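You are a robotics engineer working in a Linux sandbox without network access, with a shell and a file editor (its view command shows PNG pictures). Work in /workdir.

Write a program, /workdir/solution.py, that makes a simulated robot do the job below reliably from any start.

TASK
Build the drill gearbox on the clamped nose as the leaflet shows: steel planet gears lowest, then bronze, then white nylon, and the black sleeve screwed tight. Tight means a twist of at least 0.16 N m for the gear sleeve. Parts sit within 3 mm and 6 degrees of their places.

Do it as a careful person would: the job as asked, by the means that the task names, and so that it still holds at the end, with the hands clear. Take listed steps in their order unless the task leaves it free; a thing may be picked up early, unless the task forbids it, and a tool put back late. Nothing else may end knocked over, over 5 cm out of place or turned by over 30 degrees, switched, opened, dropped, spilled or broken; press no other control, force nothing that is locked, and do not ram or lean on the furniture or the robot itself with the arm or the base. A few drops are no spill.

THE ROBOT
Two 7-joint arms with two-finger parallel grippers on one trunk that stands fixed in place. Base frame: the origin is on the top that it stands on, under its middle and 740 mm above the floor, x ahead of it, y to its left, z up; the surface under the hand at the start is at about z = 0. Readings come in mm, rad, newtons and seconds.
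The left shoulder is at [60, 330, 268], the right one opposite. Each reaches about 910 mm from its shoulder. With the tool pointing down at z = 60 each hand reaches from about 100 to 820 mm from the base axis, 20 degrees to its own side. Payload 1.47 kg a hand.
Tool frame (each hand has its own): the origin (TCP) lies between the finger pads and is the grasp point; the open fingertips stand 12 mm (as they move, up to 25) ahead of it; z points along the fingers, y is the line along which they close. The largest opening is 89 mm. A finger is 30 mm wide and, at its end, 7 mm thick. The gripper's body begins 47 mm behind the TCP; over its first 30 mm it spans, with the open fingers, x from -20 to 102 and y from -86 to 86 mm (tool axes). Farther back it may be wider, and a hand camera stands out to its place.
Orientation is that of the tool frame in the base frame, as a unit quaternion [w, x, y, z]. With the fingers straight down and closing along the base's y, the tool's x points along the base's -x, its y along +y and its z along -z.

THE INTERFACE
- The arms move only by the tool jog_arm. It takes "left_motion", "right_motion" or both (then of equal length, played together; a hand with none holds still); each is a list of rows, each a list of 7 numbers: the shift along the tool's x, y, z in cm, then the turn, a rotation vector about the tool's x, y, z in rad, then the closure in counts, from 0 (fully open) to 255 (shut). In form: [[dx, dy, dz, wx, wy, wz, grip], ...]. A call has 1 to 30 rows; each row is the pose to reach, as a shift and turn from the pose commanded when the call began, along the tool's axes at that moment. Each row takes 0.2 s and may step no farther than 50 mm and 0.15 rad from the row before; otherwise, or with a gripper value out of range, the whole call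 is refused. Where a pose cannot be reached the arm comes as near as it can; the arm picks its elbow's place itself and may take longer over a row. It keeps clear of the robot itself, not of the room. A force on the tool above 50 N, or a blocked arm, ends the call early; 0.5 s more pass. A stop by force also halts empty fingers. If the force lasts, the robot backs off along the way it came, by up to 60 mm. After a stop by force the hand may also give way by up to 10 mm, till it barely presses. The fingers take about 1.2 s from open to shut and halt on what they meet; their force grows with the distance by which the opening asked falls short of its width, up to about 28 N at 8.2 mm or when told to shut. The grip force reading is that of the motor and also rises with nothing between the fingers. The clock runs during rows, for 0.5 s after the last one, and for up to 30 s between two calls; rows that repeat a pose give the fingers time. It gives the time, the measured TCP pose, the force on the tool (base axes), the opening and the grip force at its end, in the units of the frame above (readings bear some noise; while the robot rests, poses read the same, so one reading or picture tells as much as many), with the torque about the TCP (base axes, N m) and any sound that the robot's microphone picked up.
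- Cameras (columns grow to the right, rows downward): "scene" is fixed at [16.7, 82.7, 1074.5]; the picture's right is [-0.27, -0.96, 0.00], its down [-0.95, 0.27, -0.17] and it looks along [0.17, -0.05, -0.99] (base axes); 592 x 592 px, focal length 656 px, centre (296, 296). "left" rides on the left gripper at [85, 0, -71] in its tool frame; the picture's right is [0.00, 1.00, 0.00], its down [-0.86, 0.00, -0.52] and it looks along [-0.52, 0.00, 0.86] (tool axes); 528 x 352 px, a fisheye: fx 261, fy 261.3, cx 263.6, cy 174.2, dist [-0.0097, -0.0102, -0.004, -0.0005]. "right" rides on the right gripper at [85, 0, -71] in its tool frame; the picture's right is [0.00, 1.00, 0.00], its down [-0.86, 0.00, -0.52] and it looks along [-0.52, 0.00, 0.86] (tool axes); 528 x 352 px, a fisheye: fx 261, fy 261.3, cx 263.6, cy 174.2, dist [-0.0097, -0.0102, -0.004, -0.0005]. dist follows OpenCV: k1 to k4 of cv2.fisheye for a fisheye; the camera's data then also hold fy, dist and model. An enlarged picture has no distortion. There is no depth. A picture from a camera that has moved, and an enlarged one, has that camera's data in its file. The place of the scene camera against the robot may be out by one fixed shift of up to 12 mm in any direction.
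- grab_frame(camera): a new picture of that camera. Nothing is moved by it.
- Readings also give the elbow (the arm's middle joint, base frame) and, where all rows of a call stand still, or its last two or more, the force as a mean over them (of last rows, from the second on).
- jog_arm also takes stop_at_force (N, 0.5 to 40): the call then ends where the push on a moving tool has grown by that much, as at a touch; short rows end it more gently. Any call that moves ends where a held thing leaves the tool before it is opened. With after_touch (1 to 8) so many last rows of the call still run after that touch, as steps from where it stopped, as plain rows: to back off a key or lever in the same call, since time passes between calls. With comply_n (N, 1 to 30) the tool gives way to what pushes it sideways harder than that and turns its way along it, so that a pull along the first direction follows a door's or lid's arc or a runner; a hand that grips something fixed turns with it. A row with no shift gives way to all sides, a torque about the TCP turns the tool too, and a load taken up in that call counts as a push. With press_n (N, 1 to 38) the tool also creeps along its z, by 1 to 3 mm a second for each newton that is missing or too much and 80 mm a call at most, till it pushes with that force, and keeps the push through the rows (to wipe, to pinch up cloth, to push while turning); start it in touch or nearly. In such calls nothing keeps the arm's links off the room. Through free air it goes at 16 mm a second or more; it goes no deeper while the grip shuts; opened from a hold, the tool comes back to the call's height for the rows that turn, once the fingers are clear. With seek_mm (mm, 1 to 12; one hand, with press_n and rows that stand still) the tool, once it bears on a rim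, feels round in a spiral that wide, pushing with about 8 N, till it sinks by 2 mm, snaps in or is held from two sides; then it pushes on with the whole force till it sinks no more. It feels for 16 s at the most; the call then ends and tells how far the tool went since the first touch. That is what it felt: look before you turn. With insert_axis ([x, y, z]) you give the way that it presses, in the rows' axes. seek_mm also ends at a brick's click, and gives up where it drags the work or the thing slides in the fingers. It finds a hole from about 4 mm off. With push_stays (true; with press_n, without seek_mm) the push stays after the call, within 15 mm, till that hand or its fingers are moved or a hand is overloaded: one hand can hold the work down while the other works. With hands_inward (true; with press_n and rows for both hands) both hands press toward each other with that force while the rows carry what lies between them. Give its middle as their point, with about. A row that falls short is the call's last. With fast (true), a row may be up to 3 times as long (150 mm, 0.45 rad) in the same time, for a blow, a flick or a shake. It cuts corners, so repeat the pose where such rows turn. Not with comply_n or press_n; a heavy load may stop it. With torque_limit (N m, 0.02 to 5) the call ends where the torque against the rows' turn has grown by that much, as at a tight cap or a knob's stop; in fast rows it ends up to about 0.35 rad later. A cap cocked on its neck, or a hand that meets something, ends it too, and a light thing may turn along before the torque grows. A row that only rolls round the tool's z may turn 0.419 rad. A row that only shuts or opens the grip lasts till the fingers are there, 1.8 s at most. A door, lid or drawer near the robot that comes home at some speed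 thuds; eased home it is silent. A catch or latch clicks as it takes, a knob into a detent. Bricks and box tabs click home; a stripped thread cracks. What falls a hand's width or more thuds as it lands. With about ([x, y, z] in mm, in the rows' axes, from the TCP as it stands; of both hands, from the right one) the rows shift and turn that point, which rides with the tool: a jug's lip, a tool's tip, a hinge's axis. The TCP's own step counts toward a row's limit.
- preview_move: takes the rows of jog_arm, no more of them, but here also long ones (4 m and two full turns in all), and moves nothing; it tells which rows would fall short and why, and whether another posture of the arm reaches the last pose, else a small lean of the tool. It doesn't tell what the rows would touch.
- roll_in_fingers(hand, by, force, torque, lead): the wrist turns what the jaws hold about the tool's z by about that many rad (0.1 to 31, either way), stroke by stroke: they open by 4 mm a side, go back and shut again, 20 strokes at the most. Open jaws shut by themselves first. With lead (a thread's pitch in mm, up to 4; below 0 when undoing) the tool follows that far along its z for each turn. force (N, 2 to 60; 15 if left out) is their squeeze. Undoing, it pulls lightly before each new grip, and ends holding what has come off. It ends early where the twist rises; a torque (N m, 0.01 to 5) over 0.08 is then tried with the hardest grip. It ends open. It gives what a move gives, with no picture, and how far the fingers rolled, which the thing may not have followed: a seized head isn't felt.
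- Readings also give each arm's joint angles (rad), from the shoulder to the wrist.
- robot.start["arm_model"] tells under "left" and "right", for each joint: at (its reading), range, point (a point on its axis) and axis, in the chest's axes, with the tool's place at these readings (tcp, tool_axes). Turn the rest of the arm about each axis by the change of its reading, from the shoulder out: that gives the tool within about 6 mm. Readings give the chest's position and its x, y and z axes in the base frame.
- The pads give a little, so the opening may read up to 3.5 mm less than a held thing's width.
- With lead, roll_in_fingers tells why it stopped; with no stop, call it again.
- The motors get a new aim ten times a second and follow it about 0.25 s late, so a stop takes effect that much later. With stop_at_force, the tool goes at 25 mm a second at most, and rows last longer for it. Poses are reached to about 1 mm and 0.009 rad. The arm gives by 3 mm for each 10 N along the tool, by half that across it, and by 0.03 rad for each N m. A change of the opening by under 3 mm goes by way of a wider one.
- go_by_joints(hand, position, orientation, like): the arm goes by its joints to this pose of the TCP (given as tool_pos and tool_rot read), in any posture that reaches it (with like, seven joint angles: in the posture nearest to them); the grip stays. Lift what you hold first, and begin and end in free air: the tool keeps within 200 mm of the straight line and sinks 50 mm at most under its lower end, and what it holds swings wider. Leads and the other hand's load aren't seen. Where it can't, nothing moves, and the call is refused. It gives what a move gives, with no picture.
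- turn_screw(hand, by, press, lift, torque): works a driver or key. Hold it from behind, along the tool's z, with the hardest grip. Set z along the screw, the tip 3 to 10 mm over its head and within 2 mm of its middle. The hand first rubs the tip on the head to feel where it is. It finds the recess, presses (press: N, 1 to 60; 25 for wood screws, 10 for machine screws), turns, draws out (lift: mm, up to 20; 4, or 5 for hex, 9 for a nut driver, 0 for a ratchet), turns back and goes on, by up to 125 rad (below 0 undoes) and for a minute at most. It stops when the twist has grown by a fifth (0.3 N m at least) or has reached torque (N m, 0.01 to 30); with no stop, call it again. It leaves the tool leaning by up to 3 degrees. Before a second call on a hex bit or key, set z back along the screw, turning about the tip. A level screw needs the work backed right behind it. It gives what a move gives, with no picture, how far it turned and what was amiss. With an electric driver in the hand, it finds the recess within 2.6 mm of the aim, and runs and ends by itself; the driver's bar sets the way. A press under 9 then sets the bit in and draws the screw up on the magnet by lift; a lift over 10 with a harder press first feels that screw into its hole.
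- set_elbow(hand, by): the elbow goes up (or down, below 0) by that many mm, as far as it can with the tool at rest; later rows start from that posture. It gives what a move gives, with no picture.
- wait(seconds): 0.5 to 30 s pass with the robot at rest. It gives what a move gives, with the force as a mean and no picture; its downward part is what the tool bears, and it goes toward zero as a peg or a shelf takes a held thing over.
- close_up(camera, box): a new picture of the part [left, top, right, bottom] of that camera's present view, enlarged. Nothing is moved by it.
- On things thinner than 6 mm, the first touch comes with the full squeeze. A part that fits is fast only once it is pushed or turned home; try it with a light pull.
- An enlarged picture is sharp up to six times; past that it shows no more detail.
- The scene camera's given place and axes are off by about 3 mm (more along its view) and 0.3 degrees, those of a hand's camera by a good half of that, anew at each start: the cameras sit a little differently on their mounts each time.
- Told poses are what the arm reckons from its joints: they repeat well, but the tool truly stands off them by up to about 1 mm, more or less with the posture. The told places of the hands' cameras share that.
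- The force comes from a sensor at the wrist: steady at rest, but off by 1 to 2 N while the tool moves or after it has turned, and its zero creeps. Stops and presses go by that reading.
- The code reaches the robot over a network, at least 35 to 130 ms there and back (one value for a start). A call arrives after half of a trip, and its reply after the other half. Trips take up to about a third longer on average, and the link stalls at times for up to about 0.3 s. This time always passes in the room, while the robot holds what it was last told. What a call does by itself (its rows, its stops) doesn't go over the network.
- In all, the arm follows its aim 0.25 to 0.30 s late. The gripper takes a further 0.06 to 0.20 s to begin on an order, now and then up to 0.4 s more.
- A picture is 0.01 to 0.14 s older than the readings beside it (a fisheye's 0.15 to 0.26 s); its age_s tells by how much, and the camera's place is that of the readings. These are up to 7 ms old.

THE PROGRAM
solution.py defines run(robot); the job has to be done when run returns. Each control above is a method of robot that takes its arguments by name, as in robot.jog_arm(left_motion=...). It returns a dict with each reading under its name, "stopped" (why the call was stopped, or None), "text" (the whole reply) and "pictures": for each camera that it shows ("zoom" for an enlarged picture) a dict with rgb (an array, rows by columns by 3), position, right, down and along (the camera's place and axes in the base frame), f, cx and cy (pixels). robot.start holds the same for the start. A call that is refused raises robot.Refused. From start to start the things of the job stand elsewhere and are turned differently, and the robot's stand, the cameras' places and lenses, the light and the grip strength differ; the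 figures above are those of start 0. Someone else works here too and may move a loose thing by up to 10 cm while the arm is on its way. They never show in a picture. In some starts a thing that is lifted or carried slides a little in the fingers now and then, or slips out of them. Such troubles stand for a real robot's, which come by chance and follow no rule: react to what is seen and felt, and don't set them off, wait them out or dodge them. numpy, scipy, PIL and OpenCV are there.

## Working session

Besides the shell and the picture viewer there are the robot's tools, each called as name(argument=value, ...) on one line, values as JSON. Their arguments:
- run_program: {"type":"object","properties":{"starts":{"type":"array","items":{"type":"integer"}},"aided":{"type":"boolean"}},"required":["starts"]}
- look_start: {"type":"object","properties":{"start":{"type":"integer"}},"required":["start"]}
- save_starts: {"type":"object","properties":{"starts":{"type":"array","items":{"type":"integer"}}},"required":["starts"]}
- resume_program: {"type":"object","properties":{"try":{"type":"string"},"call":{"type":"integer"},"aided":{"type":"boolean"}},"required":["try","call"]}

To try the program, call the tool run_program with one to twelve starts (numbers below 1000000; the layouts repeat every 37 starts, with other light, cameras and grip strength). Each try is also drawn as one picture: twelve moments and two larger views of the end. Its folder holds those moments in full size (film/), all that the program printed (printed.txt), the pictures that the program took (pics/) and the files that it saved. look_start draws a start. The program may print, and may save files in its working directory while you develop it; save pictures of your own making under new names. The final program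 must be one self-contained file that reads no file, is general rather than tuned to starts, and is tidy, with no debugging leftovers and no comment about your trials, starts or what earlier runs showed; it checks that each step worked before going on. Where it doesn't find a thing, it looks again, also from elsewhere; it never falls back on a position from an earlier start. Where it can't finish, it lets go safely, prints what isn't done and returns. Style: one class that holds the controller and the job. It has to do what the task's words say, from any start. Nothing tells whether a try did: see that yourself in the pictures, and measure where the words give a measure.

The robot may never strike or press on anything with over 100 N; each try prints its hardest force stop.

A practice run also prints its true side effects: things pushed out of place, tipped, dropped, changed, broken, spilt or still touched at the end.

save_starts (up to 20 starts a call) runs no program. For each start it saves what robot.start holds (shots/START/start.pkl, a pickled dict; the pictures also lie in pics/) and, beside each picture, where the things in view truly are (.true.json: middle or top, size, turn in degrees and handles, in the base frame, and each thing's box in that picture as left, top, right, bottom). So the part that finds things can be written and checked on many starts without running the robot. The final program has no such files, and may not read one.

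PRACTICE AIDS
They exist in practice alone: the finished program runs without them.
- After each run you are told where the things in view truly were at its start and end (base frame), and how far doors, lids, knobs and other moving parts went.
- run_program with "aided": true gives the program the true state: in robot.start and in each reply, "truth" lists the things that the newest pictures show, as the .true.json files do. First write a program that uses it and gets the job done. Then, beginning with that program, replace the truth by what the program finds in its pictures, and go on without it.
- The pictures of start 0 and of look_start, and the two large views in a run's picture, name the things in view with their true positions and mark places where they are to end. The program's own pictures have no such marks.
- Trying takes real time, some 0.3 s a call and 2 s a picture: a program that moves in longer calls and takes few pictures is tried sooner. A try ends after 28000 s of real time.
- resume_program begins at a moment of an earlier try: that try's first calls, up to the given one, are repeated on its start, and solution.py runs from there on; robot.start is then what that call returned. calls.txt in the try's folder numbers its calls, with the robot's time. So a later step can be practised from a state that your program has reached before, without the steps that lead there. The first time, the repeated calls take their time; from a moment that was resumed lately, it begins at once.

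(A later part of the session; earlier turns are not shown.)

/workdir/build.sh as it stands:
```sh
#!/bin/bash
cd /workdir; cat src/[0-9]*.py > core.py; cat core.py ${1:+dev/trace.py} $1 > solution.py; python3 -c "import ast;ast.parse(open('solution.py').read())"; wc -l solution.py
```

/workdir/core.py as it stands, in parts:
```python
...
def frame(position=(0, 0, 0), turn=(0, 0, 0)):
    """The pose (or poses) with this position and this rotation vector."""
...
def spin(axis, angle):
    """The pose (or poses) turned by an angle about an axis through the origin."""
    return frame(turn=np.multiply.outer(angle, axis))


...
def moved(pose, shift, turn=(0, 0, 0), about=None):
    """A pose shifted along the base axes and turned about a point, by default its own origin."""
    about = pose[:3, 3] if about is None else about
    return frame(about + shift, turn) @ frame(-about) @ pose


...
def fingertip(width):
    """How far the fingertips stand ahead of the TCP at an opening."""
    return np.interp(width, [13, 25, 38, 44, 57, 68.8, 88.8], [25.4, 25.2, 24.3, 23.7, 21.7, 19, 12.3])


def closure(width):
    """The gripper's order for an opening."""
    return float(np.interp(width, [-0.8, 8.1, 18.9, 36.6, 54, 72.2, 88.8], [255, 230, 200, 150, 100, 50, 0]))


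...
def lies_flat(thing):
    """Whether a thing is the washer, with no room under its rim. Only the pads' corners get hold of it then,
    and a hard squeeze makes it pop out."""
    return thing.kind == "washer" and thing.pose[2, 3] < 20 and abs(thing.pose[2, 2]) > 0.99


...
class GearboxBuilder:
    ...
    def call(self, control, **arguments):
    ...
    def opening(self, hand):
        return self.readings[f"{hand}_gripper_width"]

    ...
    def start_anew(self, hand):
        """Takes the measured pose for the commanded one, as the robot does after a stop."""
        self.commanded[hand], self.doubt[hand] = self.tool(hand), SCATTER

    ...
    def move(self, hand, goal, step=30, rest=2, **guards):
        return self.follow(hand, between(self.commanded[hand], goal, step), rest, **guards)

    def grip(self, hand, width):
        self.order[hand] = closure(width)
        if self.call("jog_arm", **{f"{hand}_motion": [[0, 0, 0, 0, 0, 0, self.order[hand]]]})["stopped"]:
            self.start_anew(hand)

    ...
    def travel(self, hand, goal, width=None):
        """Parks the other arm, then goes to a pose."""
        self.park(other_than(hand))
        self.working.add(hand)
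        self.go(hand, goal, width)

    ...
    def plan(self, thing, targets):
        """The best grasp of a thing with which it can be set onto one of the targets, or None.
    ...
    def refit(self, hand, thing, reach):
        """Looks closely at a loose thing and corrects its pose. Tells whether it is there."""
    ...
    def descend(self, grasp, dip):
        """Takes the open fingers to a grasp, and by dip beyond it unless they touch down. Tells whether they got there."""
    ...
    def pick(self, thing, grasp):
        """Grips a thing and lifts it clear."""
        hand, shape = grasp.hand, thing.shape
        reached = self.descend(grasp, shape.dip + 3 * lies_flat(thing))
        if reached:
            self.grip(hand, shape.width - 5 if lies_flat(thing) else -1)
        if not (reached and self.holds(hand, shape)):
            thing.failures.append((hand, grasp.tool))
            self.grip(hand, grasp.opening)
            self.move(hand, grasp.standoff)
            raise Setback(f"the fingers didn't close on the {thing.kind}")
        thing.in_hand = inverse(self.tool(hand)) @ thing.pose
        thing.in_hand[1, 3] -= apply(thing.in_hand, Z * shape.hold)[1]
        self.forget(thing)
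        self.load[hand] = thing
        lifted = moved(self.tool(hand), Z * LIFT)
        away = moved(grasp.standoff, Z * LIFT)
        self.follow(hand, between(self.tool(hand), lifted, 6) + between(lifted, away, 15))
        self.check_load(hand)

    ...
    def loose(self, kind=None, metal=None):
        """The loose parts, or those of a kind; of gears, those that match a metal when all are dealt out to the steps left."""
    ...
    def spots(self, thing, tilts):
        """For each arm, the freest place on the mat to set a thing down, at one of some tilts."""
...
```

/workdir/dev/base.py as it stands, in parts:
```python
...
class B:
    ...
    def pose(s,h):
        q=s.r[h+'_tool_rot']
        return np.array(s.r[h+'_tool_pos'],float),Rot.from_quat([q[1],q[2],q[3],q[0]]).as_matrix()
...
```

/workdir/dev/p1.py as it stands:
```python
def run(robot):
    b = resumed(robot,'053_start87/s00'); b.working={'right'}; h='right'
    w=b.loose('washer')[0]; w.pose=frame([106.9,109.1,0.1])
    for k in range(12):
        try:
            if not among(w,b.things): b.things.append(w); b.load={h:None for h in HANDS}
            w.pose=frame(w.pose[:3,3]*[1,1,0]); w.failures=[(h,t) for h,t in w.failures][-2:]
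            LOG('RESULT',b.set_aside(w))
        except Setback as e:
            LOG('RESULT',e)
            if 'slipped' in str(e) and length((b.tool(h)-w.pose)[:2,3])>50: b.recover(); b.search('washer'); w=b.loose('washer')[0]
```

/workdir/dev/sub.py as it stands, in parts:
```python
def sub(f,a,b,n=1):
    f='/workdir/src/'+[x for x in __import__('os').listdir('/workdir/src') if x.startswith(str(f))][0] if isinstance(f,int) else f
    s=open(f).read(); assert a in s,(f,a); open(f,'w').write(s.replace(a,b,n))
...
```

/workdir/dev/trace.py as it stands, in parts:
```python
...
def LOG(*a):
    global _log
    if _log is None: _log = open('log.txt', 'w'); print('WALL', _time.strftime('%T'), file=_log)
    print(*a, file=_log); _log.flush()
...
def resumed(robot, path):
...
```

```bash
cd /workdir && cat dev/sub.py && cat py && grep -n "washer" src/2_shapes.py src/4_vision.py && cat > dev/ed.py <<'EOF'
from sub import *
sub(7, '''        reached = self.descend(grasp, shape.dip + 3 * lies_flat(thing))
        if reached:
            self.grip(hand, shape.width - 5 if lies_flat(thing) else -1)
''', '''        reached = self.descend(grasp, shape.dip + 3 * lies_flat(thing))
        if reached and lies_flat(thing):
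            self.move(hand, moved(self.commanded[hand], -4.5 * Z), rest=1)
            self.grip(hand, shape.width - 5)
        elif reached:
            self.grip(hand, -1)
''')
EOF
./py ed.py && ./build.sh dev/p1.py
```

```text
def sub(f,a,b,n=1):
    f='/workdir/src/'+[x for x in __import__('os').listdir('/workdir/src') if x.startswith(str(f))][0] if isinstance(f,int) else f
    s=open(f).read(); assert a in s,(f,a); open(f,'w').write(s.replace(a,b,n))
def cut(f,a,b,new):
    f='/workdir/src/'+[x for x in __import__('os').listdir('/workdir/src') if x.startswith(str(f))][0] if isinstance(f,int) else f
    s=open(f).read(); i=s.index(a); j=s.index(b,i+1) if b else len(s); open(f,'w').write(s[:i]+new+s[j:])
#!/bin/bash
cd /workdir/dev; PYTHONPATH=/workdir/dev:$PYTHONPATH exec python3 "$@"
src/2_shapes.py:114:    "washer": part([tube(22, 0, 1.2, hole=8, edges="tT")], 44, 0.6, -2, 2, 7.5, dip=5.4),
src/4_vision.py:277:    return [tilted(kind, -tilt, 36) for tilt in np.arange(0.2, 1.5 if kind in ("gear", "ring", "washer") else 3, 0.2)]
2122 solution.py
```

resume_program(try="057_start87", call=185)

```text
start 87: the program ran to its end; ended at 534 s after 149 calls; force stops 0; side effects: none; picture: runs/062_start87/film.png
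truly, at the start (base frame, mm): output spindle middle [210.0, 96.0, 27.0], turned 33.0 degrees; steel planet gear middle [23.0, -141.0, 5.0], turned 39.0 degrees; steel planet gear middle [161.0, -45.0, 5.0], turned -10.0 degrees; steel planet gear middle [284.0, 22.0, 5.0], turned -108.0 degrees; planet carrier middle [106.0, -127.0, 11.0], turned 77.0 degrees; bronze planet gear middle [82.0, -79.0, 5.0], turned 33.0 degrees; bronze planet gear middle [452.0, 140.0, 5.0], turned -105.0 degrees; bronze planet gear middle [44.0, -103.0, 5.0], turned 90.0 degrees; planet carrier middle [409.0, -99.0, 11.0], turned 158.0 degrees; nylon planet gear middle [280.0, 178.0, 5.0], turned 162.0 degrees; nylon planet gear middle [154.0, -10.0, 5.0], turned 139.0 degrees; nylon planet gear middle [323.0, -128.0, 5.0], turned -121.0 degrees; ring gear middle [340.0, 36.0, 22.0], turned -17.0 degrees; thrust washer middle [325.0, -213.0, 27.0], turned 85.0 degrees; drill motor middle [314.0, -377.0, 35.0], turned 19.0 degrees; gear sleeve middle [380.0, 192.0, 29.0], turned 75.0 degrees
truly, at the end (base frame, mm): output spindle middle [210.0, 96.0, 27.0], turned 33.0 degrees; steel planet gear middle [23.0, -141.0, 5.0], turned 39.0 degrees; steel planet gear middle [161.0, -45.0, 5.0], turned -10.0 degrees; steel planet gear middle [284.0, 22.0, 5.0], turned -108.0 degrees; planet carrier middle [106.0, -127.0, 11.0], turned 77.0 degrees; bronze planet gear middle [82.0, -79.0, 5.0], turned 33.0 degrees; bronze planet gear middle [452.0, 140.0, 5.0], turned -105.0 degrees; bronze planet gear middle [44.0, -103.0, 5.0], turned 90.0 degrees; planet carrier middle [409.0, -99.0, 11.0], turned 158.0 degrees; nylon planet gear middle [280.0, 178.0, 5.0], turned 162.0 degrees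; nylon planet gear middle [154.0, -10.0, 5.0], turned 139.0 degrees; nylon planet gear middle [323.0, -128.0, 5.0], turned -121.0 degrees; ring gear middle [340.0, 36.0, 22.0], turned -17.0 degrees; thrust washer middle [118.0, 70.0, 1.0], turned 174.0 degrees; drill motor middle [314.0, -377.0, 35.0], turned 19.0 degrees; gear sleeve middle [380.0, 192.0, 29.0], turned 75.0 degrees
```

```bash
cd /workdir && ls runs | tail -3 && grep -n "RESULT" runs/062_start87/log.txt; grep -v "prev\|refit\|plan" runs/062_start87/log.txt | cut -c1-190 | sed -n 1,70p
```

```text
060_start87
061_start87
062_start87
16:RESULT the washer slipped out
31:RESULT the washer slipped out
46:RESULT the washer slipped out
59:RESULT the washer slipped out
72:RESULT the washer slipped out
85:RESULT the washer slipped out
98:RESULT the washer slipped out
111:RESULT the washer slipped out
126:RESULT the washer slipped out
141:RESULT the washer slipped out
160:RESULT True
173:RESULT the washer slipped out
WALL 14:04:12
  #2 jog_ r n8 1.0s [109.2 111.2 109.2|tilt 17.2 yaw 45] F [0.1, -0.3, -0.1] Tz -0.02 w 52.7 0.1 q3 0.62 q6 1.07 
  #5 jog_ r n5 0.7s [109.7 110.8 63.3|tilt 17.2 yaw 45] F [0.0, -0.1, -0.5] Tz -0.01 w 52.7 0.1 q3 0.59 q6 0.96 
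  #8 jog_ r n7 1.2s [110.7 110.1 62.7|tilt 17.0 yaw 30] F [-0.1, 0.0, -0.1] Tz 0.0 w 52.7 0.0 q3 0.57 q6 0.88 
  #9 jog_ r n2 0.6s [103.8 107.3 40.6|tilt 17.0 yaw 30] F [0.2, 0.2, -0.1] Tz 0.0 w 52.7 0.0 q3 0.56 q6 0.81 
  #10 jog_ r n5 1.0s [99.6 104.9 25.4|tilt 17.1 yaw 30] F [0.2, -1.0, 1.4] Tz -0.02 w 53.3 0.5 q3 0.55 q6 0.77 ['stopped in row 5 : TOUCH']
  #11 jog_ r n2 0.6s [99.2 105.3 25.1|tilt 16.9 yaw 30] F [-0.5, -4.8, 11.3] Tz -0.06 w 53.9 2.5 q3 0.55 q6 0.77 
  #12 jog_ r n1 1.1s [99.6 107.2 26.7|tilt 16.6 yaw 30] F [-0.5, -3.5, 13.3] Tz -0.05 w 41.9 6.5 q3 0.55 q6 0.77 
  #13 jog_ r n5 1.0s [98.2 107.3 33.4|tilt 16.5 yaw 30] F [-0.6, -0.3, 0.2] Tz 0.0 w 38.8 0.1 q3 0.56 q6 0.79 ['stopped in row 3 : the held thing left the tool']
RESULT the washer slipped out
  #15 jog_ r n6 0.8s [109.7 110.1 108.6|tilt 17.1 yaw 15] F [-0.4, -0.2, 0.0] Tz 0.0 w 52.7 0.0 q3 0.57 q6 0.93 
  #18 jog_ r n5 0.7s [110.4 109.5 63.0|tilt 17.5 yaw 15] F [-0.1, -0.2, -0.4] Tz -0.01 w 52.7 0.1 q3 0.55 q6 0.81 
  #21 jog_ r n7 0.9s [109.6 111.6 63.0|tilt 17.1 yaw 0] F [-0.6, -0.2, -0.1] Tz -0.01 w 52.7 0.1 q3 0.54 q6 0.70 
  #22 jog_ r n2 0.5s [101.4 111.3 39.7|tilt 17.1 yaw -0] F [-0.3, -0.9, -0.2] Tz -0.05 w 52.7 0.1 q3 0.53 q6 0.63 
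  #23 jog_ r n5 1.0s [97.7 111.8 25.4|tilt 17.1 yaw -0] F [-0.1, 0.4, 1.0] Tz 0.02 w 52.7 0.5 q3 0.52 q6 0.59 ['stopped in row 5 : TOUCH']
  #24 jog_ r n2 0.5s [97.6 112.3 25.2|tilt 17.0 yaw -0] F [-1.2, -2.6, 9.8] Tz 0.0 w 53.9 2.9 q3 0.52 q6 0.59 
  #25 jog_ r n1 1.1s [98.1 112.9 27.0|tilt 16.9 yaw -0] F [-0.3, -4.3, 15.1] Tz 0.0 w 41.9 6.7 q3 0.52 q6 0.59 
  #26 jog_ r n5 0.9s [97.9 113.2 35.7|tilt 16.9 yaw -0] F [-0.2, 0.5, 0.0] Tz 0.04 w 39.1 0.2 q3 0.53 q6 0.62 ['stopped in row 4 : the held thing left the tool']
RESULT the washer slipped out
  #28 jog_ r n8 1.2s [108.7 109.3 108.3|tilt 17.2 yaw -30] F [0.4, 0.4, -0.4] Tz 0.02 w 53.3 0.0 q3 0.51 q6 0.65 
  #31 jog_ r n5 1.1s [108.2 109.5 62.1|tilt 17.2 yaw -30] F [-0.1, -0.1, 0.2] Tz 0.0 w 52.7 0.0 q3 0.51 q6 0.50 
  #34 jog_ r n7 1.4s [108.5 109.9 62.9|tilt 16.9 yaw -45] F [-0.3, 0.5, 0.2] Tz 0.02 w 52.7 0.1 q3 0.50 q6 0.39 
  #35 jog_ r n2 0.6s [103.4 115.3 39.9|tilt 16.9 yaw -45] F [-0.2, 0.2, 0.2] Tz 0.01 w 52.7 0.0 q3 0.49 q6 0.31 
  #36 jog_ r n5 0.9s [101.0 119.7 25.6|tilt 16.9 yaw -45] F [0.8, -0.1, 0.4] Tz 0.02 w 52.7 0.0 q3 0.47 q6 0.27 ['stopped in row 5 : TOUCH']
  #37 jog_ r n2 0.6s [101.2 120.1 25.3|tilt 16.9 yaw -45] F [0.2, -2.6, 8.3] Tz 0.02 w 53.9 2.2 q3 0.47 q6 0.27 
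  #38 jog_ r n1 1.5s [100.8 121.2 27.1|tilt 16.5 yaw -45] F [-0.4, -3.0, 14.1] Tz -0.02 w 41.2 5.9 q3 0.46 q6 0.28 
  #39 jog_ r n5 0.8s [101.0 122.0 34.3|tilt 16.3 yaw -45] F [0.7, 1.2, 0.8] Tz 0.03 w 38.8 0.1 q3 0.46 q6 0.29 ['stopped in row 3 : the held thing left the tool']
RESULT the washer slipped out
  #41 jog_ r n16 2.7s [102.0 110.9 108.5|tilt 17.2 yaw 15] F [0.3, 0.3, -0.2] Tz -0.01 w 52.7 0.0 q3 0.39 q6 0.70 
  #44 jog_ r n5 1.2s [102.4 111.4 62.6|tilt 17.2 yaw 15] F [0.1, -0.3, -0.2] Tz 0.01 w 52.7 0.0 q3 0.36 q6 0.61 
  #46 jog_ r n2 1.3s [107.8 115.3 40.2|tilt 17.7 yaw 15] F [0.4, -0.3, -0.2] Tz 0.02 w 52.7 0.1 q3 0.33 q6 0.57 
  #47 jog_ r n5 1.0s [112.0 116.5 25.6|tilt 17.7 yaw 15] F [-0.6, -0.4, 1.9] Tz -0.02 w 52.4 0.2 q3 0.30 q6 0.55 ['stopped in row 5 : TOUCH']
  #48 jog_ r n2 0.6s [111.7 116.9 25.4|tilt 17.7 yaw 15] F [0.3, -2.4, 9.2] Tz 0.03 w 53.6 2.4 q3 0.30 q6 0.55 
  #49 jog_ r n1 1.1s [111.2 117.8 27.0|tilt 17.7 yaw 15] F [-0.1, -1.8, 12.9] Tz -0.01 w 41.9 7.0 q3 0.31 q6 0.55 
  #50 jog_ r n5 0.8s [110.1 117.9 36.0|tilt 17.8 yaw 15] F [-0.7, 0.6, 0.4] Tz -0.04 w 38.4 0.0 q3 0.32 q6 0.56 ['stopped in row 4 : the held thing left the tool']
RESULT the washer slipped out
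  #52 jog_ r n6 1.1s [101.3 113.0 107.9|tilt 16.9 yaw 15] F [-0.5, 0.5, -0.3] Tz -0.03 w 53.6 0.0 q3 0.41 q6 0.70 
  #55 jog_ r n5 0.9s [101.9 112.9 62.0|tilt 16.9 yaw 15] F [-0.5, 0.3, 0.1] Tz -0.02 w 53.6 0.0 q3 0.38 q6 0.61 
  #57 jog_ r n2 0.7s [107.5 117.5 39.6|tilt 17.4 yaw 15] F [-0.4, -0.1, 0.0] Tz 0.0 w 53.6 0.1 q3 0.34 q6 0.58 
  #58 jog_ r n5 0.9s [111.7 120.9 26.7|tilt 17.3 yaw 15] F [-0.9, 0.8, 3.8] Tz -0.04 w 44.0 0.9 q3 0.32 q6 0.55 ['stopped in row 5 : TOUCH']
  #59 jog_ r n2 0.7s [112.4 119.9 25.3|tilt 17.3 yaw 15] F [0.3, -2.5, 11.3] Tz -0.02 w 53.9 2.6 q3 0.32 q6 0.55 
  #60 jog_ r n1 1.0s [111.9 121.1 26.9|tilt 17.2 yaw 15] F [-0.6, -2.0, 13.4] Tz 0.01 w 41.9 6.7 q3 0.32 q6 0.55 
  #61 jog_ r n5 0.8s [111.6 123.1 35.0|tilt 17.2 yaw 15] F [-0.6, 0.7, 1.0] Tz -0.02 w 38.4 0.2 q3 0.33 q6 0.56 ['stopped in row 4 : the held thing left the tool']
RESULT the washer slipped out
  #63 jog_ r n6 1.0s [102.2 114.9 107.5|tilt 17.1 yaw 15] F [0.2, 0.2, -0.1] Tz -0.01 w 52.4 0.2 q3 0.42 q6 0.70 
  #66 jog_ r n5 0.8s [101.5 114.8 62.4|tilt 17.3 yaw 15] F [0.1, -0.1, 0.0] Tz 0.0 w 52.4 0.1 q3 0.39 q6 0.62 
  #68 jog_ r n2 0.8s [108.0 120.2 39.4|tilt 17.3 yaw 15] F [0.1, 0.1, -0.1] Tz -0.01 w 52.4 0.1 q3 0.36 q6 0.58 
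  #69 jog_ r n5 0.9s [111.1 122.2 25.6|tilt 17.2 yaw 15] F [0.3, -0.7, 1.6] Tz 0.02 w 52.4 0.1 q3 0.33 q6 0.56 ['stopped in row 5 : TOUCH']
  #70 jog_ r n2 0.5s [111.2 122.9 25.2|tilt 17.3 yaw 15] F [1.2, -2.5, 9.4] Tz 0.02 w 53.6 2.0 q3 0.33 q6 0.56 
  #71 jog_ r n1 1.3s [110.6 123.8 26.9|tilt 17.3 yaw 15] F [0.3, -2.1, 12.8] Tz -0.01 w 41.5 5.9 q3 0.33 q6 0.56 
  #72 jog_ r n5 0.7s [109.8 124.4 33.5|tilt 17.3 yaw 15] F [-0.4, 0.7, 0.6] Tz -0.02 w 38.8 0.0 q3 0.34 q6 0.56 ['stopped in row 3 : the held thing left the tool']
RESULT the washer slipped out
  #74 jog_ r n6 1.0s [100.9 118.2 107.3|tilt 17.2 yaw 15] F [0.2, -0.1, -0.3] Tz 0.01 w 52.7 0.0 q3 0.43 q6 0.71 
  #77 jog_ r n5 0.8s [101.1 118.4 62.9|tilt 17.2 yaw 15] F [-0.2, -0.4, 0.2] Tz 0.01 w 52.7 0.0 q3 0.40 q6 0.62 
  #79 jog_ r n2 0.9s [107.0 122.5 38.9|tilt 17.7 yaw 15] F [0.0, -0.1, -0.1] Tz 0.0 w 52.7 0.1 q3 0.36 q6 0.58 
  #80 jog_ r n5 0.8s [110.2 124.8 25.6|tilt 17.7 yaw 15] F [0.2, -0.1, 0.9] Tz 0.0 w 52.7 0.2 q3 0.34 q6 0.56 ['stopped in row 5 : TOUCH']
  #81 jog_ r n2 0.5s [110.2 125.3 25.3|tilt 17.6 yaw 15] F [-0.1, -3.2, 9.5] Tz 0.01 w 53.9 2.6 q3 0.34 q6 0.56 
  #82 jog_ r n1 1.0s [110.0 126.2 27.1|tilt 17.6 yaw 15] F [-0.5, -3.5, 13.0] Tz 0.01 w 41.9 7.1 q3 0.34 q6 0.57 
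  #83 jog_ r n5 0.7s [109.9 126.0 35.6|tilt 17.8 yaw 15] F [0.2, 0.3, 0.1] Tz -0.01 w 38.4 0.1 q3 0.35 q6 0.58 ['stopped in row 4 : the held thing left the tool']
RESULT the washer slipped out
  #85 jog_ r n15 1.7s [106.7 119.9 107.7|tilt 17.0 yaw -45] F [-0.3, 0.2, 0.0] Tz 0.0 w 52.4 0.0 q3 0.51 q6 0.54 
  #88 jog_ r n5 0.7s [106.0 119.6 62.6|tilt 17.2 yaw -45] F [-0.2, 0.1, -0.1] Tz 0.0 w 52.4 0.1 q3 0.51 q6 0.39 
  #90 jog_ r n2 0.8s [101.9 127.7 40.3|tilt 17.2 yaw -45] F [-0.2, -0.1, 0.5] Tz -0.01 w 52.4 0.1 q3 0.49 q6 0.32 
  #91 jog_ r n5 0.8s [99.5 132.0 25.5|tilt 17.1 yaw -45] F [0.1, -0.1, 0.3] Tz 0.01 w 52.4 0.0 q3 0.47 q6 0.28 ['stopped in row 5 : TOUCH']
  #92 jog_ r n2 0.5s [99.7 132.3 25.3|tilt 17.1 yaw -45] F [-0.3, -1.9, 8.4] Tz 0.01 w 53.3 2.0 q3 0.47 q6 0.28 
  #93 jog_ r n1 1.1s [99.6 132.8 27.1|tilt 17.0 yaw -45] F [-0.4, -3.1, 13.9] Tz 0.0 w 41.9 6.7 q3 0.47 q6 0.28 
  #94 jog_ r n5 0.8s [100.3 133.4 34.6|tilt 17.0 yaw -45] F [0.0, 0.5, 0.6] Tz 0.0 w 38.8 0.1 q3 0.47 q6 0.30 ['stopped in row 3 : the held thing left the tool']
RESULT the washer slipped out
  #96 jog_ r n6 1.0s [105.3 121.5 107.7|tilt 16.9 yaw -60] F [-0.1, -0.1, 0.1] Tz 0.0 w 52.7 0.1 q3 0.43 q6 0.44 
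  #99 jog_ r n5 0.8s [106.0 121.5 62.6|tilt 17.5 yaw -60] F [-0.1, 0.3, -0.1] Tz 0.02 w 52.7 0.0 q3 0.44 q6 0.29 
```

```bash
cd /workdir && for r in 058 059 060; do echo == $r; grep -c . runs/${r}_start87/log.txt; grep -v "prev\|refit\|plan" runs/${r}_start87/log.txt | cut -c1-170 | grep -i "result\|^[A-Z(]" | head -24; done; sed -n 141,160p runs/062_start87/log.txt | cut -c1-170
```

```text
== 058
101
WALL 13:29:01
free [-0.1  0.1 -0.1] [0.01 0.01 0.  ]
TRY 50 6 0 0 pressed [ -3.5   2.8 -12.3] [-0.19 -0.12 -0.02]
   RESULT 4.7 [ -0.4   2.1 -19.1] [-0.03 -0.23  0.  ]
free [ 0.1  0.1 -0. ] [ 0.02 -0.01 -0.01]
TRY 50 3 0 0 pressed [-2.8  2.4 -7.3] [-0.03 -0.11  0.03]
   RESULT 13.3 [ 0.7  0.  -3.6] [-0.1  -0.07  0.  ]
free [-0.3  0.4  0.2] [ 0.06  0.04 -0.  ]
TRY 50 3 0.015 0 pressed [-2.8  0.7 -6.7] [-0.19 -0.1   0.06]
   RESULT 0.0 [ -0.1   4.3 -12. ] [-0.05 -0.01  0.  ]
free [0. 0. 0.] [ 0.01 -0.01  0.01]
TRY 50 3 -0.015 0 pressed [-1.4 -0.7 -6.1] [ 0.14 -0.04 -0.03]
   RESULT 0.0 [ 0.2 -2.5 -9.7] [ 0.1  -0.07  0.02]
free [-0.1  0.1  0.5] [-0.    0.01 -0.  ]
TRY 50 3 0 0.03 pressed [-1.1  2.  -5.2] [-0.06 -0.11 -0.01]
   RESULT 0.0 [  0.3   2.1 -10.7] [-0.05 -0.14 -0.02]
free [0.  0.1 0.3] [ 0.02 -0.01  0.01]
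TRY 50 3 0 -0.03 pressed [-2.7  0.8 -4.9] [-0.01  0.04  0.04]
   RESULT 20.1 [ -1.5   2.5 -14. ] [-0.17  0.17  0.02]
free [-0.  -0.1  0.3] [-0.02 -0.01 -0.01]
TRY 50 3 0 0.3 pressed [-0.1  2.5 -8. ] [-0.11 -0.08 -0.04]
   RESULT 41.2 [ 0.9  1.4 -9.2] [-0.11 -0.09 -0.02]
free [ 0.3 -0.4  0. ] [-0.08 -0.05  0.01]
TRY 50 8 0 0 pressed [ -5.3   4.3 -16.5] [-0.24 -0.14  0.04]
== 059
166
WALL 13:51:13
TRY 0.3 14 3 0 pressed [ 0.1 -2.4  5.1] [-0.   -0.06 -0.03] shut 0.0 [ 0.  -0.1 -0.1] [0.01 0.   0.  ] lifted 0.0
TRY 0.3 14 3 0.01 pressed [-0.4 -0.2  0.1] [-0.03  0.04 -0.  ] shut 0.0 [-0.5 -0.2  0.5] [-0.02  0.02  0.  ] lifted 0.0
TRY 0.3 14 3 -0.01 pressed [ 0.2 -0.4  0.1] [0.05 0.04 0.  ] shut 0.0 [-1.4  0.6  4.1] [0.04 0.   0.02] lifted 0.0
TRY 0.3 12 3 0 pressed [ 0.2 -2.3  5.3] [ 0.05 -0.09 -0.05] shut 0.0 [ 0.1 -0.9  1.8] [-0.    0.01 -0.01] lifted 0.0
TRY 0.3 14 6 0.01 pressed [ 0.  -3.   6.7] [-0.14 -0.08 -0.  ] shut 0.0 [ 2.2 -2.6 11.1] [-0.08 -0.04 -0.05] lifted 0.0
TRY 0.3 14 1 0 pressed [-0.2 -0.5  0.7] [-0.   -0.01 -0.  ] shut 11.5 [ 4.6 -3.2 12.6] [-0.19  0.02 -0.11] lifted 0.0
TRY 0.15 14 3 0 pressed [ 0.1 -2.3  4.8] [ 0.02 -0.1  -0.01] shut 0.0 [-0.5 -0.1  1. ] [-0.08 -0.02 -0.01] lifted 0.0
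TRY 0.15 11 3 0.01 pressed [ 0.3  0.2 -0.1] [ 0.01 -0.06 -0.01] shut 0.0 [ 0.8 -1.3  4.7] [-0.03 -0.03 -0.02] lifted 0.0
TRY 0.5 14 3 0.01 pressed [-0.4 -1.   3.7] [-0.12  0.03 -0.05] shut 0.0 [ 0.1 -0.6  1.2] [-0.03  0.03 -0.01] lifted 0.0
TRY 0.5 14 6 -0.01 pressed [ 0.2 -0.4  7.3] [0.15 0.01 0.  ] shut 0.0 [ 0.  -0.7  0.4] [ 0.04  0.05 -0.  ] lifted 0.0
TRY 0.5 12 3 0 pressed [ 0.1  0.  -0.5] [0.   0.02 0.  ] shut 0.0 [-0.2 -0.3 -0.3] [0.   0.04 0.  ] lifted 0.0
TRY -0.3 -14 3 0 pressed [ 0.3 -0.1 -0.5] [ 0.03 -0.   -0.  ] shut 0.0 [ 0.1 -0.2 -0.2] [ 0.03  0.01 -0.  ] lifted 0.0
TRY 0.3 16 3 0 pressed [ 0.2 -1.1  3.9] [-0.14 -0.04 -0.01] shut 0.0 [-0.1 -0.8  1.2] [ 0.    0.01 -0.01] lifted 0.0
TRY 0.7 14 3 0 pressed [ 0.  -0.1  0. ] [0.   0.01 0.01] shut 0.0 [-0.2 -0.2 -0.1] [-0.02  0.05  0.01] lifted 0.0
TRY 0.7 14 3 0.01 pressed [ 0.2  0.  -0.3] [0.01 0.01 0.  ] shut 0.0 [-0.1  0.1 -0.1] [-0.03  0.    0.01] lifted 0.0
TRY 0.3 14 6 -0.01 pressed [-0.3  0.   6.8] [ 0.05 -0.03  0.03] shut 0.0 [ 0.  -0.3  1. ] [-0.05  0.02 -0.02] lifted 0.0
TRY 0.5 14 3 0 pressed [-0.4 -0.2 -0.2] [-0.03  0.05  0.  ] shut 0.0 [-0.9  0.1  3.2] [ 0.04 -0.    0.02] lifted 0.0
TRY 0.5 16 3 0 pressed [ 0.1 -1.3  4.4] [-0.07 -0.03 -0.01] shut 41.2 [ 0.2 -1.4  6.1] [-0.04  0.01 -0.02] lifted 41.2
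held washer [-15.6 -1.3 23.6|tilt 151.5 yaw 70] 0.89
== 060
173
WALL 13:55:08
TRY 0 0 8 2 shut (42.8, 1.2) [-2.3  0.3  7.3] [ 0.01 -0.12  0.02] lifted 41.9 0.2
TRY 0 0 20 2 shut (43.7, 4.8) [-4.  -6.  20.9] [ 0.12 -0.2  -0.05] lifted 41.9 0.1
TRY 0.15 14 8 2 shut (42.8, 3.8) [-0.6 -2.6 10.1] [-0.07 -0.16  0.04] lifted 41.5 0.1
TRY 0.15 14 20 2 shut (44.0, 5.7) [-2.2 -6.1 20.1] [-0.06 -0.33 -0.13] lifted 41.9 0.0
TRY 0.3 15 8 2 shut (41.5, 0.0) [ 0.  -0.4 -0.5] [0.02 0.07 0.01] lifted 41.5 0.1
TRY 0.3 15 20 2 shut (43.7, 5.4) [-3.2 -5.7 21.1] [ 0.03 -0.28 -0.1 ] lifted 41.5 0.0
TRY 0.5 16 8 2 shut (42.5, 1.6) [-3.  -0.6  8. ] [ 0.02 -0.03  0.03] lifted 41.5 0.0
TRY 0.5 16 20 2 shut (43.7, 7.2) [-3.5 -5.4 20.9] [-0.01 -0.17 -0.03] lifted 41.2 0.0
TRY 0.5 18 8 2 shut (41.9, 4.2) [-1.9 -2.   8.1] [-0.07 -0.03  0.02] lifted 41.9 4.2
held washer [-17.9 -1.3 22.0|tilt 151.9 yaw 66] 0.88
TRY 0.5 18 20 2 shut (43.7, 5.9) [-3.  -3.6 19.4] [-0.13 -0.16 -0.04] lifted 41.5 0.0
TRY 0 0 8 4.6 shut (42.5, 9.1) [-0.8  0.3  5.5] [ 0.06  0.01 -0.01] lifted 38.8 0.1
TRY 0 0 20 4.6 shut (41.9, 8.2) [-0.9 -5.3 18.8] [ 0.03 -0.25 -0.02] lifted 41.9 6.9
held washer [-0.9 -1.6 23.0|tilt 179.7 yaw 63] 0.83
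TRY 0.15 14 8 4.6 shut (41.9, 4.8) [ 0.1 -2.4  9.6] [ 0.   -0.1  -0.02] lifted 39.7 0.0
TRY 0.15 14 20 4.6 shut (42.8, 9.6) [-1.8 -4.7 20.2] [-0.16 -0.41 -0.1 ] lifted 38.8 0.0
TRY 0.3 15 8 4.6 shut (41.5, 6.5) [-2.7 -0.6  6.4] [-0.09 -0.01  0.02] lifted 41.5 6.3
held washer [-15.2 -1.1 22.9|tilt 162.9 yaw 66] 0.87
TRY 0.3 15 20 4.6 shut (41.5, 8.3) [-1.8 -4.6 20.3] [-0.13 -0.28  0.  ] lifted 41.5 6.6
held washer [-15.6 -1.4 23.1|tilt 162.8 yaw 43] 0.91
TRY 0.5 16 8 4.6 shut (42.5, 7.5) [-0.9 -1.2  8.2] [-0.04 -0.05  0.  ] lifted 39.1 0.0
TRY 0.5 16 20 4.6 shut (41.9, 8.5) [-2.2 -6.  20.5] [-0.07 -0.16  0.01] lifted 41.9 6.9
held washer [-16.8 -1.1 22.8|tilt 151.3 yaw 65] 0.89
RESULT the washer slipped out
plan washer [104.9 124.6 0.0|tilt 0.0 yaw 0] 0.7s ('right', 'cost 1.19', '[100.1 129.3 29.6|tilt 17.2 yaw -45]', 53.0)
  #121 prev r n3 0.4s [99.5 133.4 35.1|tilt 17.0 yaw -45] F [0.3, 0.4, 0.5] Tz 0.02 w 39.7 0.0 q3 0.43 q6 0.31 ['ok']
  #122 jog_ r n6 0.8s [106.9 121.0 108.4|tilt 17.2 yaw -45] F [0.1, 0.2, 0.2] Tz 0.0 w 52.7 0.1 q3 0.43 q6 0.54 
  #124 prev r n2 1.2s [106.9 121.0 108.4|tilt 17.2 yaw -45] F [0.1, 0.2, 0.2] Tz 0.0 w 52.7 0.1 q3 0.43 q6 0.54 ['ok']
  #125 jog_ r n5 0.7s [107.0 121.0 62.5|tilt 17.1 yaw -45] F [-0.2, 0.0, 0.2] Tz 0.0 w 52.7 0.0 q3 0.43 q6 0.40 
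refit washer [104.9 124.6 0.0|tilt 0.0 yaw 0] -> [104.4 124.1 -0.0|tilt 0.2 yaw 2] 0.88
plan washer [104.4 124.1 -0.0|tilt 0.2 yaw 2] 0.7s ('right', 'cost 1.20', '[99.6 128.9 29.5|tilt 17.1 yaw -45]', 53.0)
  #127 jog_ r n2 0.9s [101.8 126.3 39.8|tilt 17.1 yaw -45] F [-0.1, 0.5, -0.2] Tz 0.01 w 52.7 0.0 q3 0.43 q6 0.33 
  #128 jog_ r n5 0.9s [99.7 129.3 25.6|tilt 17.1 yaw -45] F [-0.4, -0.5, 1.1] Tz -0.01 w 52.7 0.1 q3 0.42 q6 0.28 ['stopped in row 5 : TOUCH']
  #129 jog_ r n2 0.8s [99.9 129.7 25.4|tilt 17.0 yaw -45] F [-0.9, -3.2, 9.6] Tz -0.01 w 53.6 2.1 q3 0.42 q6 0.28 
  #130 jog_ r n1 1.0s [100.8 130.5 26.7|tilt 16.9 yaw -45] F [0.3, -3.9, 13.9] Tz -0.03 w 41.5 7.6 q3 0.41 q6 0.29 
  #131 jog_ r n5 1.1s [107.9 121.4 72.7|tilt 17.2 yaw -45] F [0.6, 0.0, 0.0] Tz 0.01 w 41.5 6.4 q3 0.43 q6 0.43 
  #132 prev r n6 0.5s [107.9 121.4 72.7|tilt 17.2 yaw -45] F [0.6, 0.0, 0.0] Tz 0.01 w 41.5 6.4 q3 0.43 q6 0.43 ['ok']
  #133 jog_ r n9 1.7s [110.3 69.4 56.3|tilt 17.2 yaw -17] F [0.0, -0.4, -0.3] Tz -0.02 w 41.5 5.9 q3 0.45 q6 0.57 
  #134 jog_ r n11 1.6s [110.1 69.6 28.5|tilt 17.2 yaw -17] F [0.1, 0.1, 0.1] Tz 0.0 w 41.5 6.5 q3 0.45 q6 0.48 
  #135 jog_ r n1 0.5s [110.1 69.6 28.5|tilt 17.2 yaw -17] F [0.0, 0.0, 0.2] Tz -0.01 w 45.6 0.1 q3 0.45 q6 0.48 
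  #136 jog_ r n1 0.5s [110.1 69.6 28.4|tilt 17.2 yaw -17] F [-0.2, 0.0, 0.0] Tz -0.01 w 49.6 0.0 q3 0.45 q6 0.48 
  #137 jog_ r n6 0.8s [110.7 69.3 53.8|tilt 17.2 yaw -17] F [0.1, 0.2, -0.1] Tz 0.01 w 49.6 0.1 q3 0.45 q6 0.57 
RESULT True
```

```bash
cd /workdir && sed -n 60,179p src/2_shapes.py
```

```text
    return np.maximum(box, np.maximum(radial - rows[:, 6], rows[:, 7] - radial)).min(-1)


def hidden(shape, pose, points, eye, slack):
    """Which points the shape, shrunk by slack, hides from an eye; the eye's own housing doesn't count."""
    rows, into = shape.rows, inverse(pose)
    start = apply(into, points)
    ray = (apply(into, eye) - start)[:, None] + 1e-9
    start = start[:, None] - rows[:, :3]
    half = np.maximum(rows[:, 3:6] - slack, 0.01) * np.sign(ray)
    enter = np.maximum(((-half - start) / ray).max(-1), 0)
    leave = np.minimum(((half - start) / ray).min(-1), 1 - 40 / length(ray))
    start, ray = start[..., :2], ray[..., :2]
    nearest = np.clip(-(start * ray).sum(-1) / (ray * ray).sum(-1), enter, leave)
    closest, first, last = (length(start + ray * t[..., None]) for t in (nearest, enter, leave))
    walled = (closest < rows[:, 6] - slack) & (np.maximum(first, last) > rows[:, 7] + slack)
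    return ((enter < leave) & walled).any(-1)


def plate(bottom, top):
    """A planet carrier's plate with its three pins."""
    solids = [tube(19.17, bottom, top - 0.65), tube(18.25, top - 0.65, top, edges="")]
    for place in PINS:
        solids += [tube(2.5, top, top + 7.5, at=place, edges="ts"), tube(1.2, top + 7.5, top + 8.95, at=place, edges="t")]
    return solids


def plate_top(shape):
    """The level on which the gears of a spindle or a carrier lie."""
    return shape.solids[2].top


def upended(shape, pose):
    """The pose in which a shape fills the same place the other way up."""
    return pose @ frame(2 * shape.middle, X * np.pi)


def part(solids, width, hold, bite, entry, enough, dip=0.0, **facts):
    """A part, upright on its underside. The fingers close on it to width, at the level hold, with their
    tips bite beyond that, and dip more unless they touch down first. It meets its mate entry above
    its seat, and may be let go enough above it."""
    return make_shape(solids, width=width, hold=hold, bite=bite, entry=entry, enough=enough, dip=dip, **facts)


POST = -80 * X
PINS = on_circle(13.27, compass(3))
SHAPES = {
    "gear": part([tube(7.96, 0, 9, hole=2.7, teeth=18, edges="tT")], 14, 6.8, 3.6, 8.6, 5.5, folds=18, low=True,
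                 rough=make_shape([tube(7.2, 0, 9, hole=2.7, edges="tbsTB")])),
    "carrier": part([tube(6, 0, 9.6, edges="b"), *plate(9.6, 12.9)], 38, 11.3, 4, 9, 5.5, folds=3,
                    rough=make_shape([tube(6, 0, 9.6, edges="b"), tube(19, 9.6, 12.6)])),
    "spindle": part([tube(6, 0, 40, edges="bs"), *plate(40, 44.4)], 38, 42, 6, 40, 32, folds=3,
                    rough=make_shape([tube(6, 0, 40, edges="bs"), tube(19, 40, 44.1)])),
    "ring": part([tube(24.65, 0, 41.2, hole=20.5, edges="bsB"), tube(24.6, 41.2, 43, hole=22.95, edges="tT")], 49, 33, 10, 40, 3),
    "washer": part([tube(22, 0, 1.2, hole=8, edges="tT")], 44, 0.6, -2, 2, 7.5, dip=5.4),
    "motor": part([tube(6, 0, 10, edges=""), tube(24.6, 10, 13, edges="bs"), tube(23.5, 13, 14, edges="t"),
                   tube(18.75, 14, 28, edges="bs"), tube(19, 28, 56.2), tube(18.75, 56.2, 69.8, edges="ts"),
                   tube(16.65, 69.8, 71.6, edges="t"), tube(6.6, 71.6, 74.3, edges="t"),
                   tube(14, 71.6, 76, hole=12, edges="")], 38, 50, 11, 10, 2),
    "sleeve": part([tube(28.8, 0, 55, hole=25, edges="bsB"), tube(28.5, 55, 57.8, hole=19.4, edges="tT")], 57.5, 54, 4, 118, 12),
    "nose": make_shape([tube(23.9, 59.8, 62, hole=8.28, edges="tT"), tube(24.9, 51.4, 59.8, hole=6.17, edges="T"),
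                        tube(28.35, 46, 51.4), tube(24.2, 13, 36, edges="s"), tube(17, 0, 46, edges="")]),
    "clamp": make_shape([brick((-34, 34), (-34, 34), (0, 12.5)), brick((-12, 12), (-58, 58), (0, 3.5), edges="t"),
                         *(tube(4.8, 3.5, 7, at=(0, y), edges="t") for y in (-46, 46)), tube(24, 12.5, 36, edges=""),
                         brick((-30, -24), (-6, 6), (20, 33), edges=""), tube(25, 36, 62, edges="")], folds=2, low=True),
    "block": make_shape([brick((-109, 109), (-109, 29), (0, 12)), tube(13, 12, 25.3, edges=""),
                         tube(6, 25.3, 29.5, edges=""), tube(13, 12, 55, hole=7, at=POST, edges="tsT"),
                         tube(13, 12, 24, hole=7, at=(-80, -80), edges="tT"), tube(13, 12, 24, hole=7, at=(0, -80), edges="tT"),
                         tube(16, 12, 24.5, hole=7.3, at=(80, -40), edges="tT")], folds=1, low=True),
    "tray": make_shape([brick((-90, 90), (-55, 55), (0, 28))]),
    "leaflet": make_shape([brick((-3, 200), (-216, 216), (0, 330))]),
}
WASHER_HOLE = make_shape([tube(22, 0, 1.2, hole=8, edges="T")], entry=2)
END_MARKS = {"ring": make_shape([tube(24.65, 0, 41.2, hole=20.5, edges="t"), tube(24.6, 41.2, 43, hole=22.95, edges="T")]),
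             "sleeve": make_shape([tube(28.8, 0, 55, hole=25, edges="B"), tube(28.5, 55, 57.8, hole=19.4, edges="T")])}
GEAR_ON_EDGE = make_shape([tube(7.96, 0, 9, hole=2.7, teeth=18, edges="tbrTB")], folds=18, rough=make_shape(
    [tube(7.4, 0, 9, hole=2.7, edges="tbs"), *(tube(0.2, 1, 8, at=at, edges="s") for at in on_circle(7.5, compass(12)))]))
CARRIER_ON_PINS = make_shape([tube(4.4, 0, 0.6, edges="b"), tube(6.6, 0.6, 9, teeth=15, edges="b"), tube(19.17, 9.6, 12.25)],
                             folds=15, rough=make_shape([tube(5.8, 0, 9.6, edges="b"), tube(19, 9.6, 12.6)]))
TRUNK = make_shape([tube(53, 0, 45, edges=""), brick((-36, 36), (-36, 36), (45, 90)), brick((-110, 73), (-27, 27), (82, 108)),
                    tube(38, 82, 112, at=(-75, 0))])
FAR_SIDE = 650
POLE = np.linspace([-5, 0, 100], [-135, 0, 700], 30)
ARM_FOOT = make_shape([tube(63.5, 0, 9), tube(50, 9, 330), brick((-100, -40), (-30, 30), (0, 60))])
ARM_HULL = make_shape([tube(66, 0, 155, at=(18, 0)), tube(69.5, 0, 155, at=(-30, 0)), tube(56, 155, 330)])


def fingertip(width):
    """How far the fingertips stand ahead of the TCP at an opening."""
    return np.interp(width, [13, 25, 38, 44, 57, 68.8, 88.8], [25.4, 25.2, 24.3, 23.7, 21.7, 19, 12.3])


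def closure(width):
    """The gripper's order for an opening."""
    return float(np.interp(width, [-0.8, 8.1, 18.9, 36.6, 54, 72.2, 88.8], [255, 230, 200, 150, 100, 50, 0]))


@lru_cache(maxsize=None)
def gripper(width):
    """The hand with its camera in the tool frame, at an opening in whole mm."""
    tip, pad = fingertip(width), width / 2
    knuckle = np.interp(width, [16, 38, 57, 89], [59, 68, 76, 86])
    fingers, body = [], []
    for side in (-1, 1):
        fingers += [brick((-15, 15), (side * pad, side * (pad + thick)), (tip - back - 12, tip - back))
                    for back, thick in ((0, 8.5), (12, 11), (24, 14))]
        body += [brick((-14, 14), (side * pad, side * (pad + 20)), (-50, tip - 36)),
                 brick((-8, 8), (side * pad, side * (pad + 18 + knuckle) / 2), (-60, tip - 48)),
                 brick((-8, 8), (side * 45, side * knuckle), (-80, tip - 58))]
    body += [brick((-24, 24), (-52, 52), (-80, -47)), brick((-32, 32), (-52, 52), (-120, -80)),
             brick((-38, 38), (-50, 50), (-160, -120)), tube(42, -250, -160),
             brick((-46, -32), (-22, 22), (-120, -77)), brick((72, 103), (-15, 15), (-101, -62)),
             brick((36, 80), (-7, 7), (-126, -88))]
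    shape = make_shape(fingers + body)
    shape.skin = np.vstack([skin(fingers, 4), skin(body, 12)])
    shape.corners = skin(fingers + body, 100)
    shape.coarse = np.vstack([skin(fingers, 13), skin(body, 30)])
    return shape
```

```bash
cd /workdir && cat > dev/p1.py <<'EOF'
def run(robot):
    b = resumed(robot,'053_start87/s00'); b.working={'right'}; h='right'
    w=b.loose('washer')[0]; w.pose=frame([106.9,109.1,0.1])
    V=[(0.3,15,7.5,5,0),(0.3,15,0,4.6,20),(0,0,7.5,5,0),(0.3,17,7.5,5,0),(0.3,13,7.5,5,0),(0.3,15,10,5,0),(0.3,15,7.5,4,0),(0,0,10,5,0)]
    b.travel(h,frame([110,111,100])@spin(Z,0.5)@spin(X,np.pi)@spin(Z,np.pi),53) if 0 else None
    g=b.plan(w,b.spots(w,(0,))); yaw=np.arctan2(g.tool[1,0],g.tool[0,0]); LOG('yaw',yaw)
    for k in range(32):
        lean,side,deep,sq,press=V[k%8]
        def tool(): return frame(w.pose[:3,3]*[1,1,0]+Z*0.6)@spin(Z,yaw+0.3*(k//8-1.5))@spin(Y,lean)@spin(X,np.pi)@frame(-(side*X+Z*(fingertip(44)+2)))
        t=tool(); b.travel(h,t@frame(-Z*35),53); b.start_anew(h)
        if not b.refit(h,w,12): LOG('LOST'); break
        t=tool(); g=SimpleNamespace(hand=h,tool=t,standoff=t@frame(-Z*35),opening=53)
        b.descend(g,8.4)
        if press:
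            rows=[[0]*6+[b.order[h]]]*8+[[0]*6+[closure(44-sq)]]*6; b.order[h]=closure(44-sq)
            b.call('jog_arm',right_motion=rows,press_n=press,insert_axis=(-t[2,:3]).tolist()); b.start_anew(h)
        else:
            b.move(h,moved(b.commanded[h],-deep*Z),step=4,rest=1); b.grip(h,44-sq)
        r=b.readings; a=(b.opening(h),r['right_finger_force'],r['right_wrist_force'])
        b.move(h,moved(b.commanded[h],Z*18),step=3,rest=2); b.start_anew(h)
        ok=b.readings['right_finger_force']>2 and b.opening(h)>40
        LOG('TRY',V[k%8],a,b.opening(h),'OK' if ok else 'no')
        if ok: b.move(h,moved(b.commanded[h],-Z*20),step=3,rest=1,stop_at_force=3)
        b.grip(h,53); b.move(h,t@frame(-Z*35),rest=3); b.start_anew(h)
EOF
./build.sh dev/p1.py
```

```text
2135 solution.py
```

resume_program(try="057_start87", call=185)

```text
start 87: the program crashed; ended at 574 s after 176 calls; force stops 0; side effects: none; picture: runs/063_start87/film.png
truly, at the start (base frame, mm): output spindle middle [210.0, 96.0, 27.0], turned 33.0 degrees; steel planet gear middle [23.0, -141.0, 5.0], turned 39.0 degrees; steel planet gear middle [161.0, -45.0, 5.0], turned -10.0 degrees; steel planet gear middle [284.0, 22.0, 5.0], turned -108.0 degrees; planet carrier middle [106.0, -127.0, 11.0], turned 77.0 degrees; bronze planet gear middle [82.0, -79.0, 5.0], turned 33.0 degrees; bronze planet gear middle [452.0, 140.0, 5.0], turned -105.0 degrees; bronze planet gear middle [44.0, -103.0, 5.0], turned 90.0 degrees; planet carrier middle [409.0, -99.0, 11.0], turned 158.0 degrees; nylon planet gear middle [280.0, 178.0, 5.0], turned 162.0 degrees; nylon planet gear middle [154.0, -10.0, 5.0], turned 139.0 degrees; nylon planet gear middle [323.0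, -128.0, 5.0], turned -121.0 degrees; ring gear middle [340.0, 36.0, 22.0], turned -17.0 degrees; thrust washer middle [325.0, -213.0, 27.0], turned 85.0 degrees; drill motor middle [314.0, -377.0, 35.0], turned 19.0 degrees; gear sleeve middle [380.0, 192.0, 29.0], turned 75.0 degrees
truly, at the end (base frame, mm): output spindle middle [210.0, 96.0, 27.0], turned 33.0 degrees; steel planet gear middle [161.0, -45.0, 5.0], turned -10.0 degrees; steel planet gear middle [284.0, 22.0, 5.0], turned -108.0 degrees; planet carrier middle [106.0, -127.0, 11.0], turned 77.0 degrees; bronze planet gear middle [82.0, -79.0, 5.0], turned 33.0 degrees; bronze planet gear middle [452.0, 140.0, 5.0], turned -105.0 degrees; bronze planet gear middle [44.0, -103.0, 5.0], turned 90.0 degrees; planet carrier middle [409.0, -99.0, 11.0], turned 158.0 degrees; nylon planet gear middle [280.0, 178.0, 5.0], turned 162.0 degrees; nylon planet gear middle [154.0, -10.0, 5.0], turned 139.0 degrees; nylon planet gear middle [323.0, -128.0, 5.0], turned -121.0 degrees; ring gear middle [340.0, 36.0, 22.0], turned -17.0 degrees; thrust washer middle [78.0, 131.0, 1.0], turned 142.0 degrees; drill motor middle [314.0, -377.0, 35.0], turned 19.0 degrees; gear sleeve middle [380.0, 192.0, 29.0], turned 75.0 degrees; link plate middle [145.0, 660.0, 7.0], turned -86.0 degrees
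Traceback (most recent call last):
  File "solution.py", line 2121, in run
    t=tool(); b.travel(h,t@frame(-Z*35),53); b.start_anew(h)
              ~~~~~~~~^^^^^^^^^^^^^^^^^^^^^
  File "solution.py", line 999, in travel
    self.go(hand, goal, width)
    ~~~~~~~^^^^^^^^^^^^^^^^^^^
  File "solution.py", line 971, in go
    raise Setback("there is no free way for the hand")
RuntimeError: there is no free way for the hand
```

```bash
cd /workdir; grep "TRY\|LOST\|yaw [-0-9.]*$" runs/063_start87/log.txt | sort -s -k2,6 | cut -c1-150
```

```text
TRY (0, 0, 10, 5, 0) (41.5, 8.2, [-1.6, -5.6, 25.7]) 38.8 no
TRY (0, 0, 10, 5, 0) (41.9, 9.6, [-1.5, -5.2, 25.0]) 38.1 no
TRY (0, 0, 7.5, 5, 0) (42.5, 10.6, [-0.3, -3.6, 19.7]) 38.1 no
TRY (0, 0, 7.5, 5, 0) (41.9, 8.7, [-0.6, -4.4, 18.9]) 38.8 no
TRY (0.3, 13, 7.5, 5, 0) (41.5, 9.4, [-1.7, -3.8, 21.1]) 41.5 OK
TRY (0.3, 13, 7.5, 5, 0) (41.5, 8.5, [-1.5, -3.5, 20.0]) 41.5 OK
TRY (0.3, 15, 0, 4.6, 20) (41.9, 8.2, [-2.9, -3.1, 19.9]) 39.1 no
TRY (0.3, 15, 0, 4.6, 20) (41.9, 6.0, [-1.1, -3.2, 17.9]) 40.0 no
TRY (0.3, 15, 10, 5, 0) (41.5, 8.7, [-2.1, -4.5, 25.9]) 41.5 OK
TRY (0.3, 15, 10, 5, 0) (41.9, 9.9, [-1.3, -9.1, 27.7]) 41.5 OK
TRY (0.3, 15, 7.5, 4, 0) (41.9, 4.9, [-1.4, -5.4, 21.0]) 41.5 OK
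TRY (0.3, 15, 7.5, 4, 0) (41.5, 5.4, [-2.2, -2.8, 18.8]) 41.5 OK
TRY (0.3, 15, 7.5, 5, 0) (41.9, 7.8, [-0.7, -7.2, 22.8]) 38.4 no
TRY (0.3, 15, 7.5, 5, 0) (41.9, 8.1, [-2.9, -3.0, 20.0]) 40.9 no
TRY (0.3, 17, 7.5, 5, 0) (41.5, 8.5, [-0.5, -4.6, 20.5]) 38.1 no
TRY (0.3, 17, 7.5, 5, 0) (41.5, 6.1, [-2.7, -2.9, 19.7]) 41.5 OK
yaw 0.7853981633974484
```

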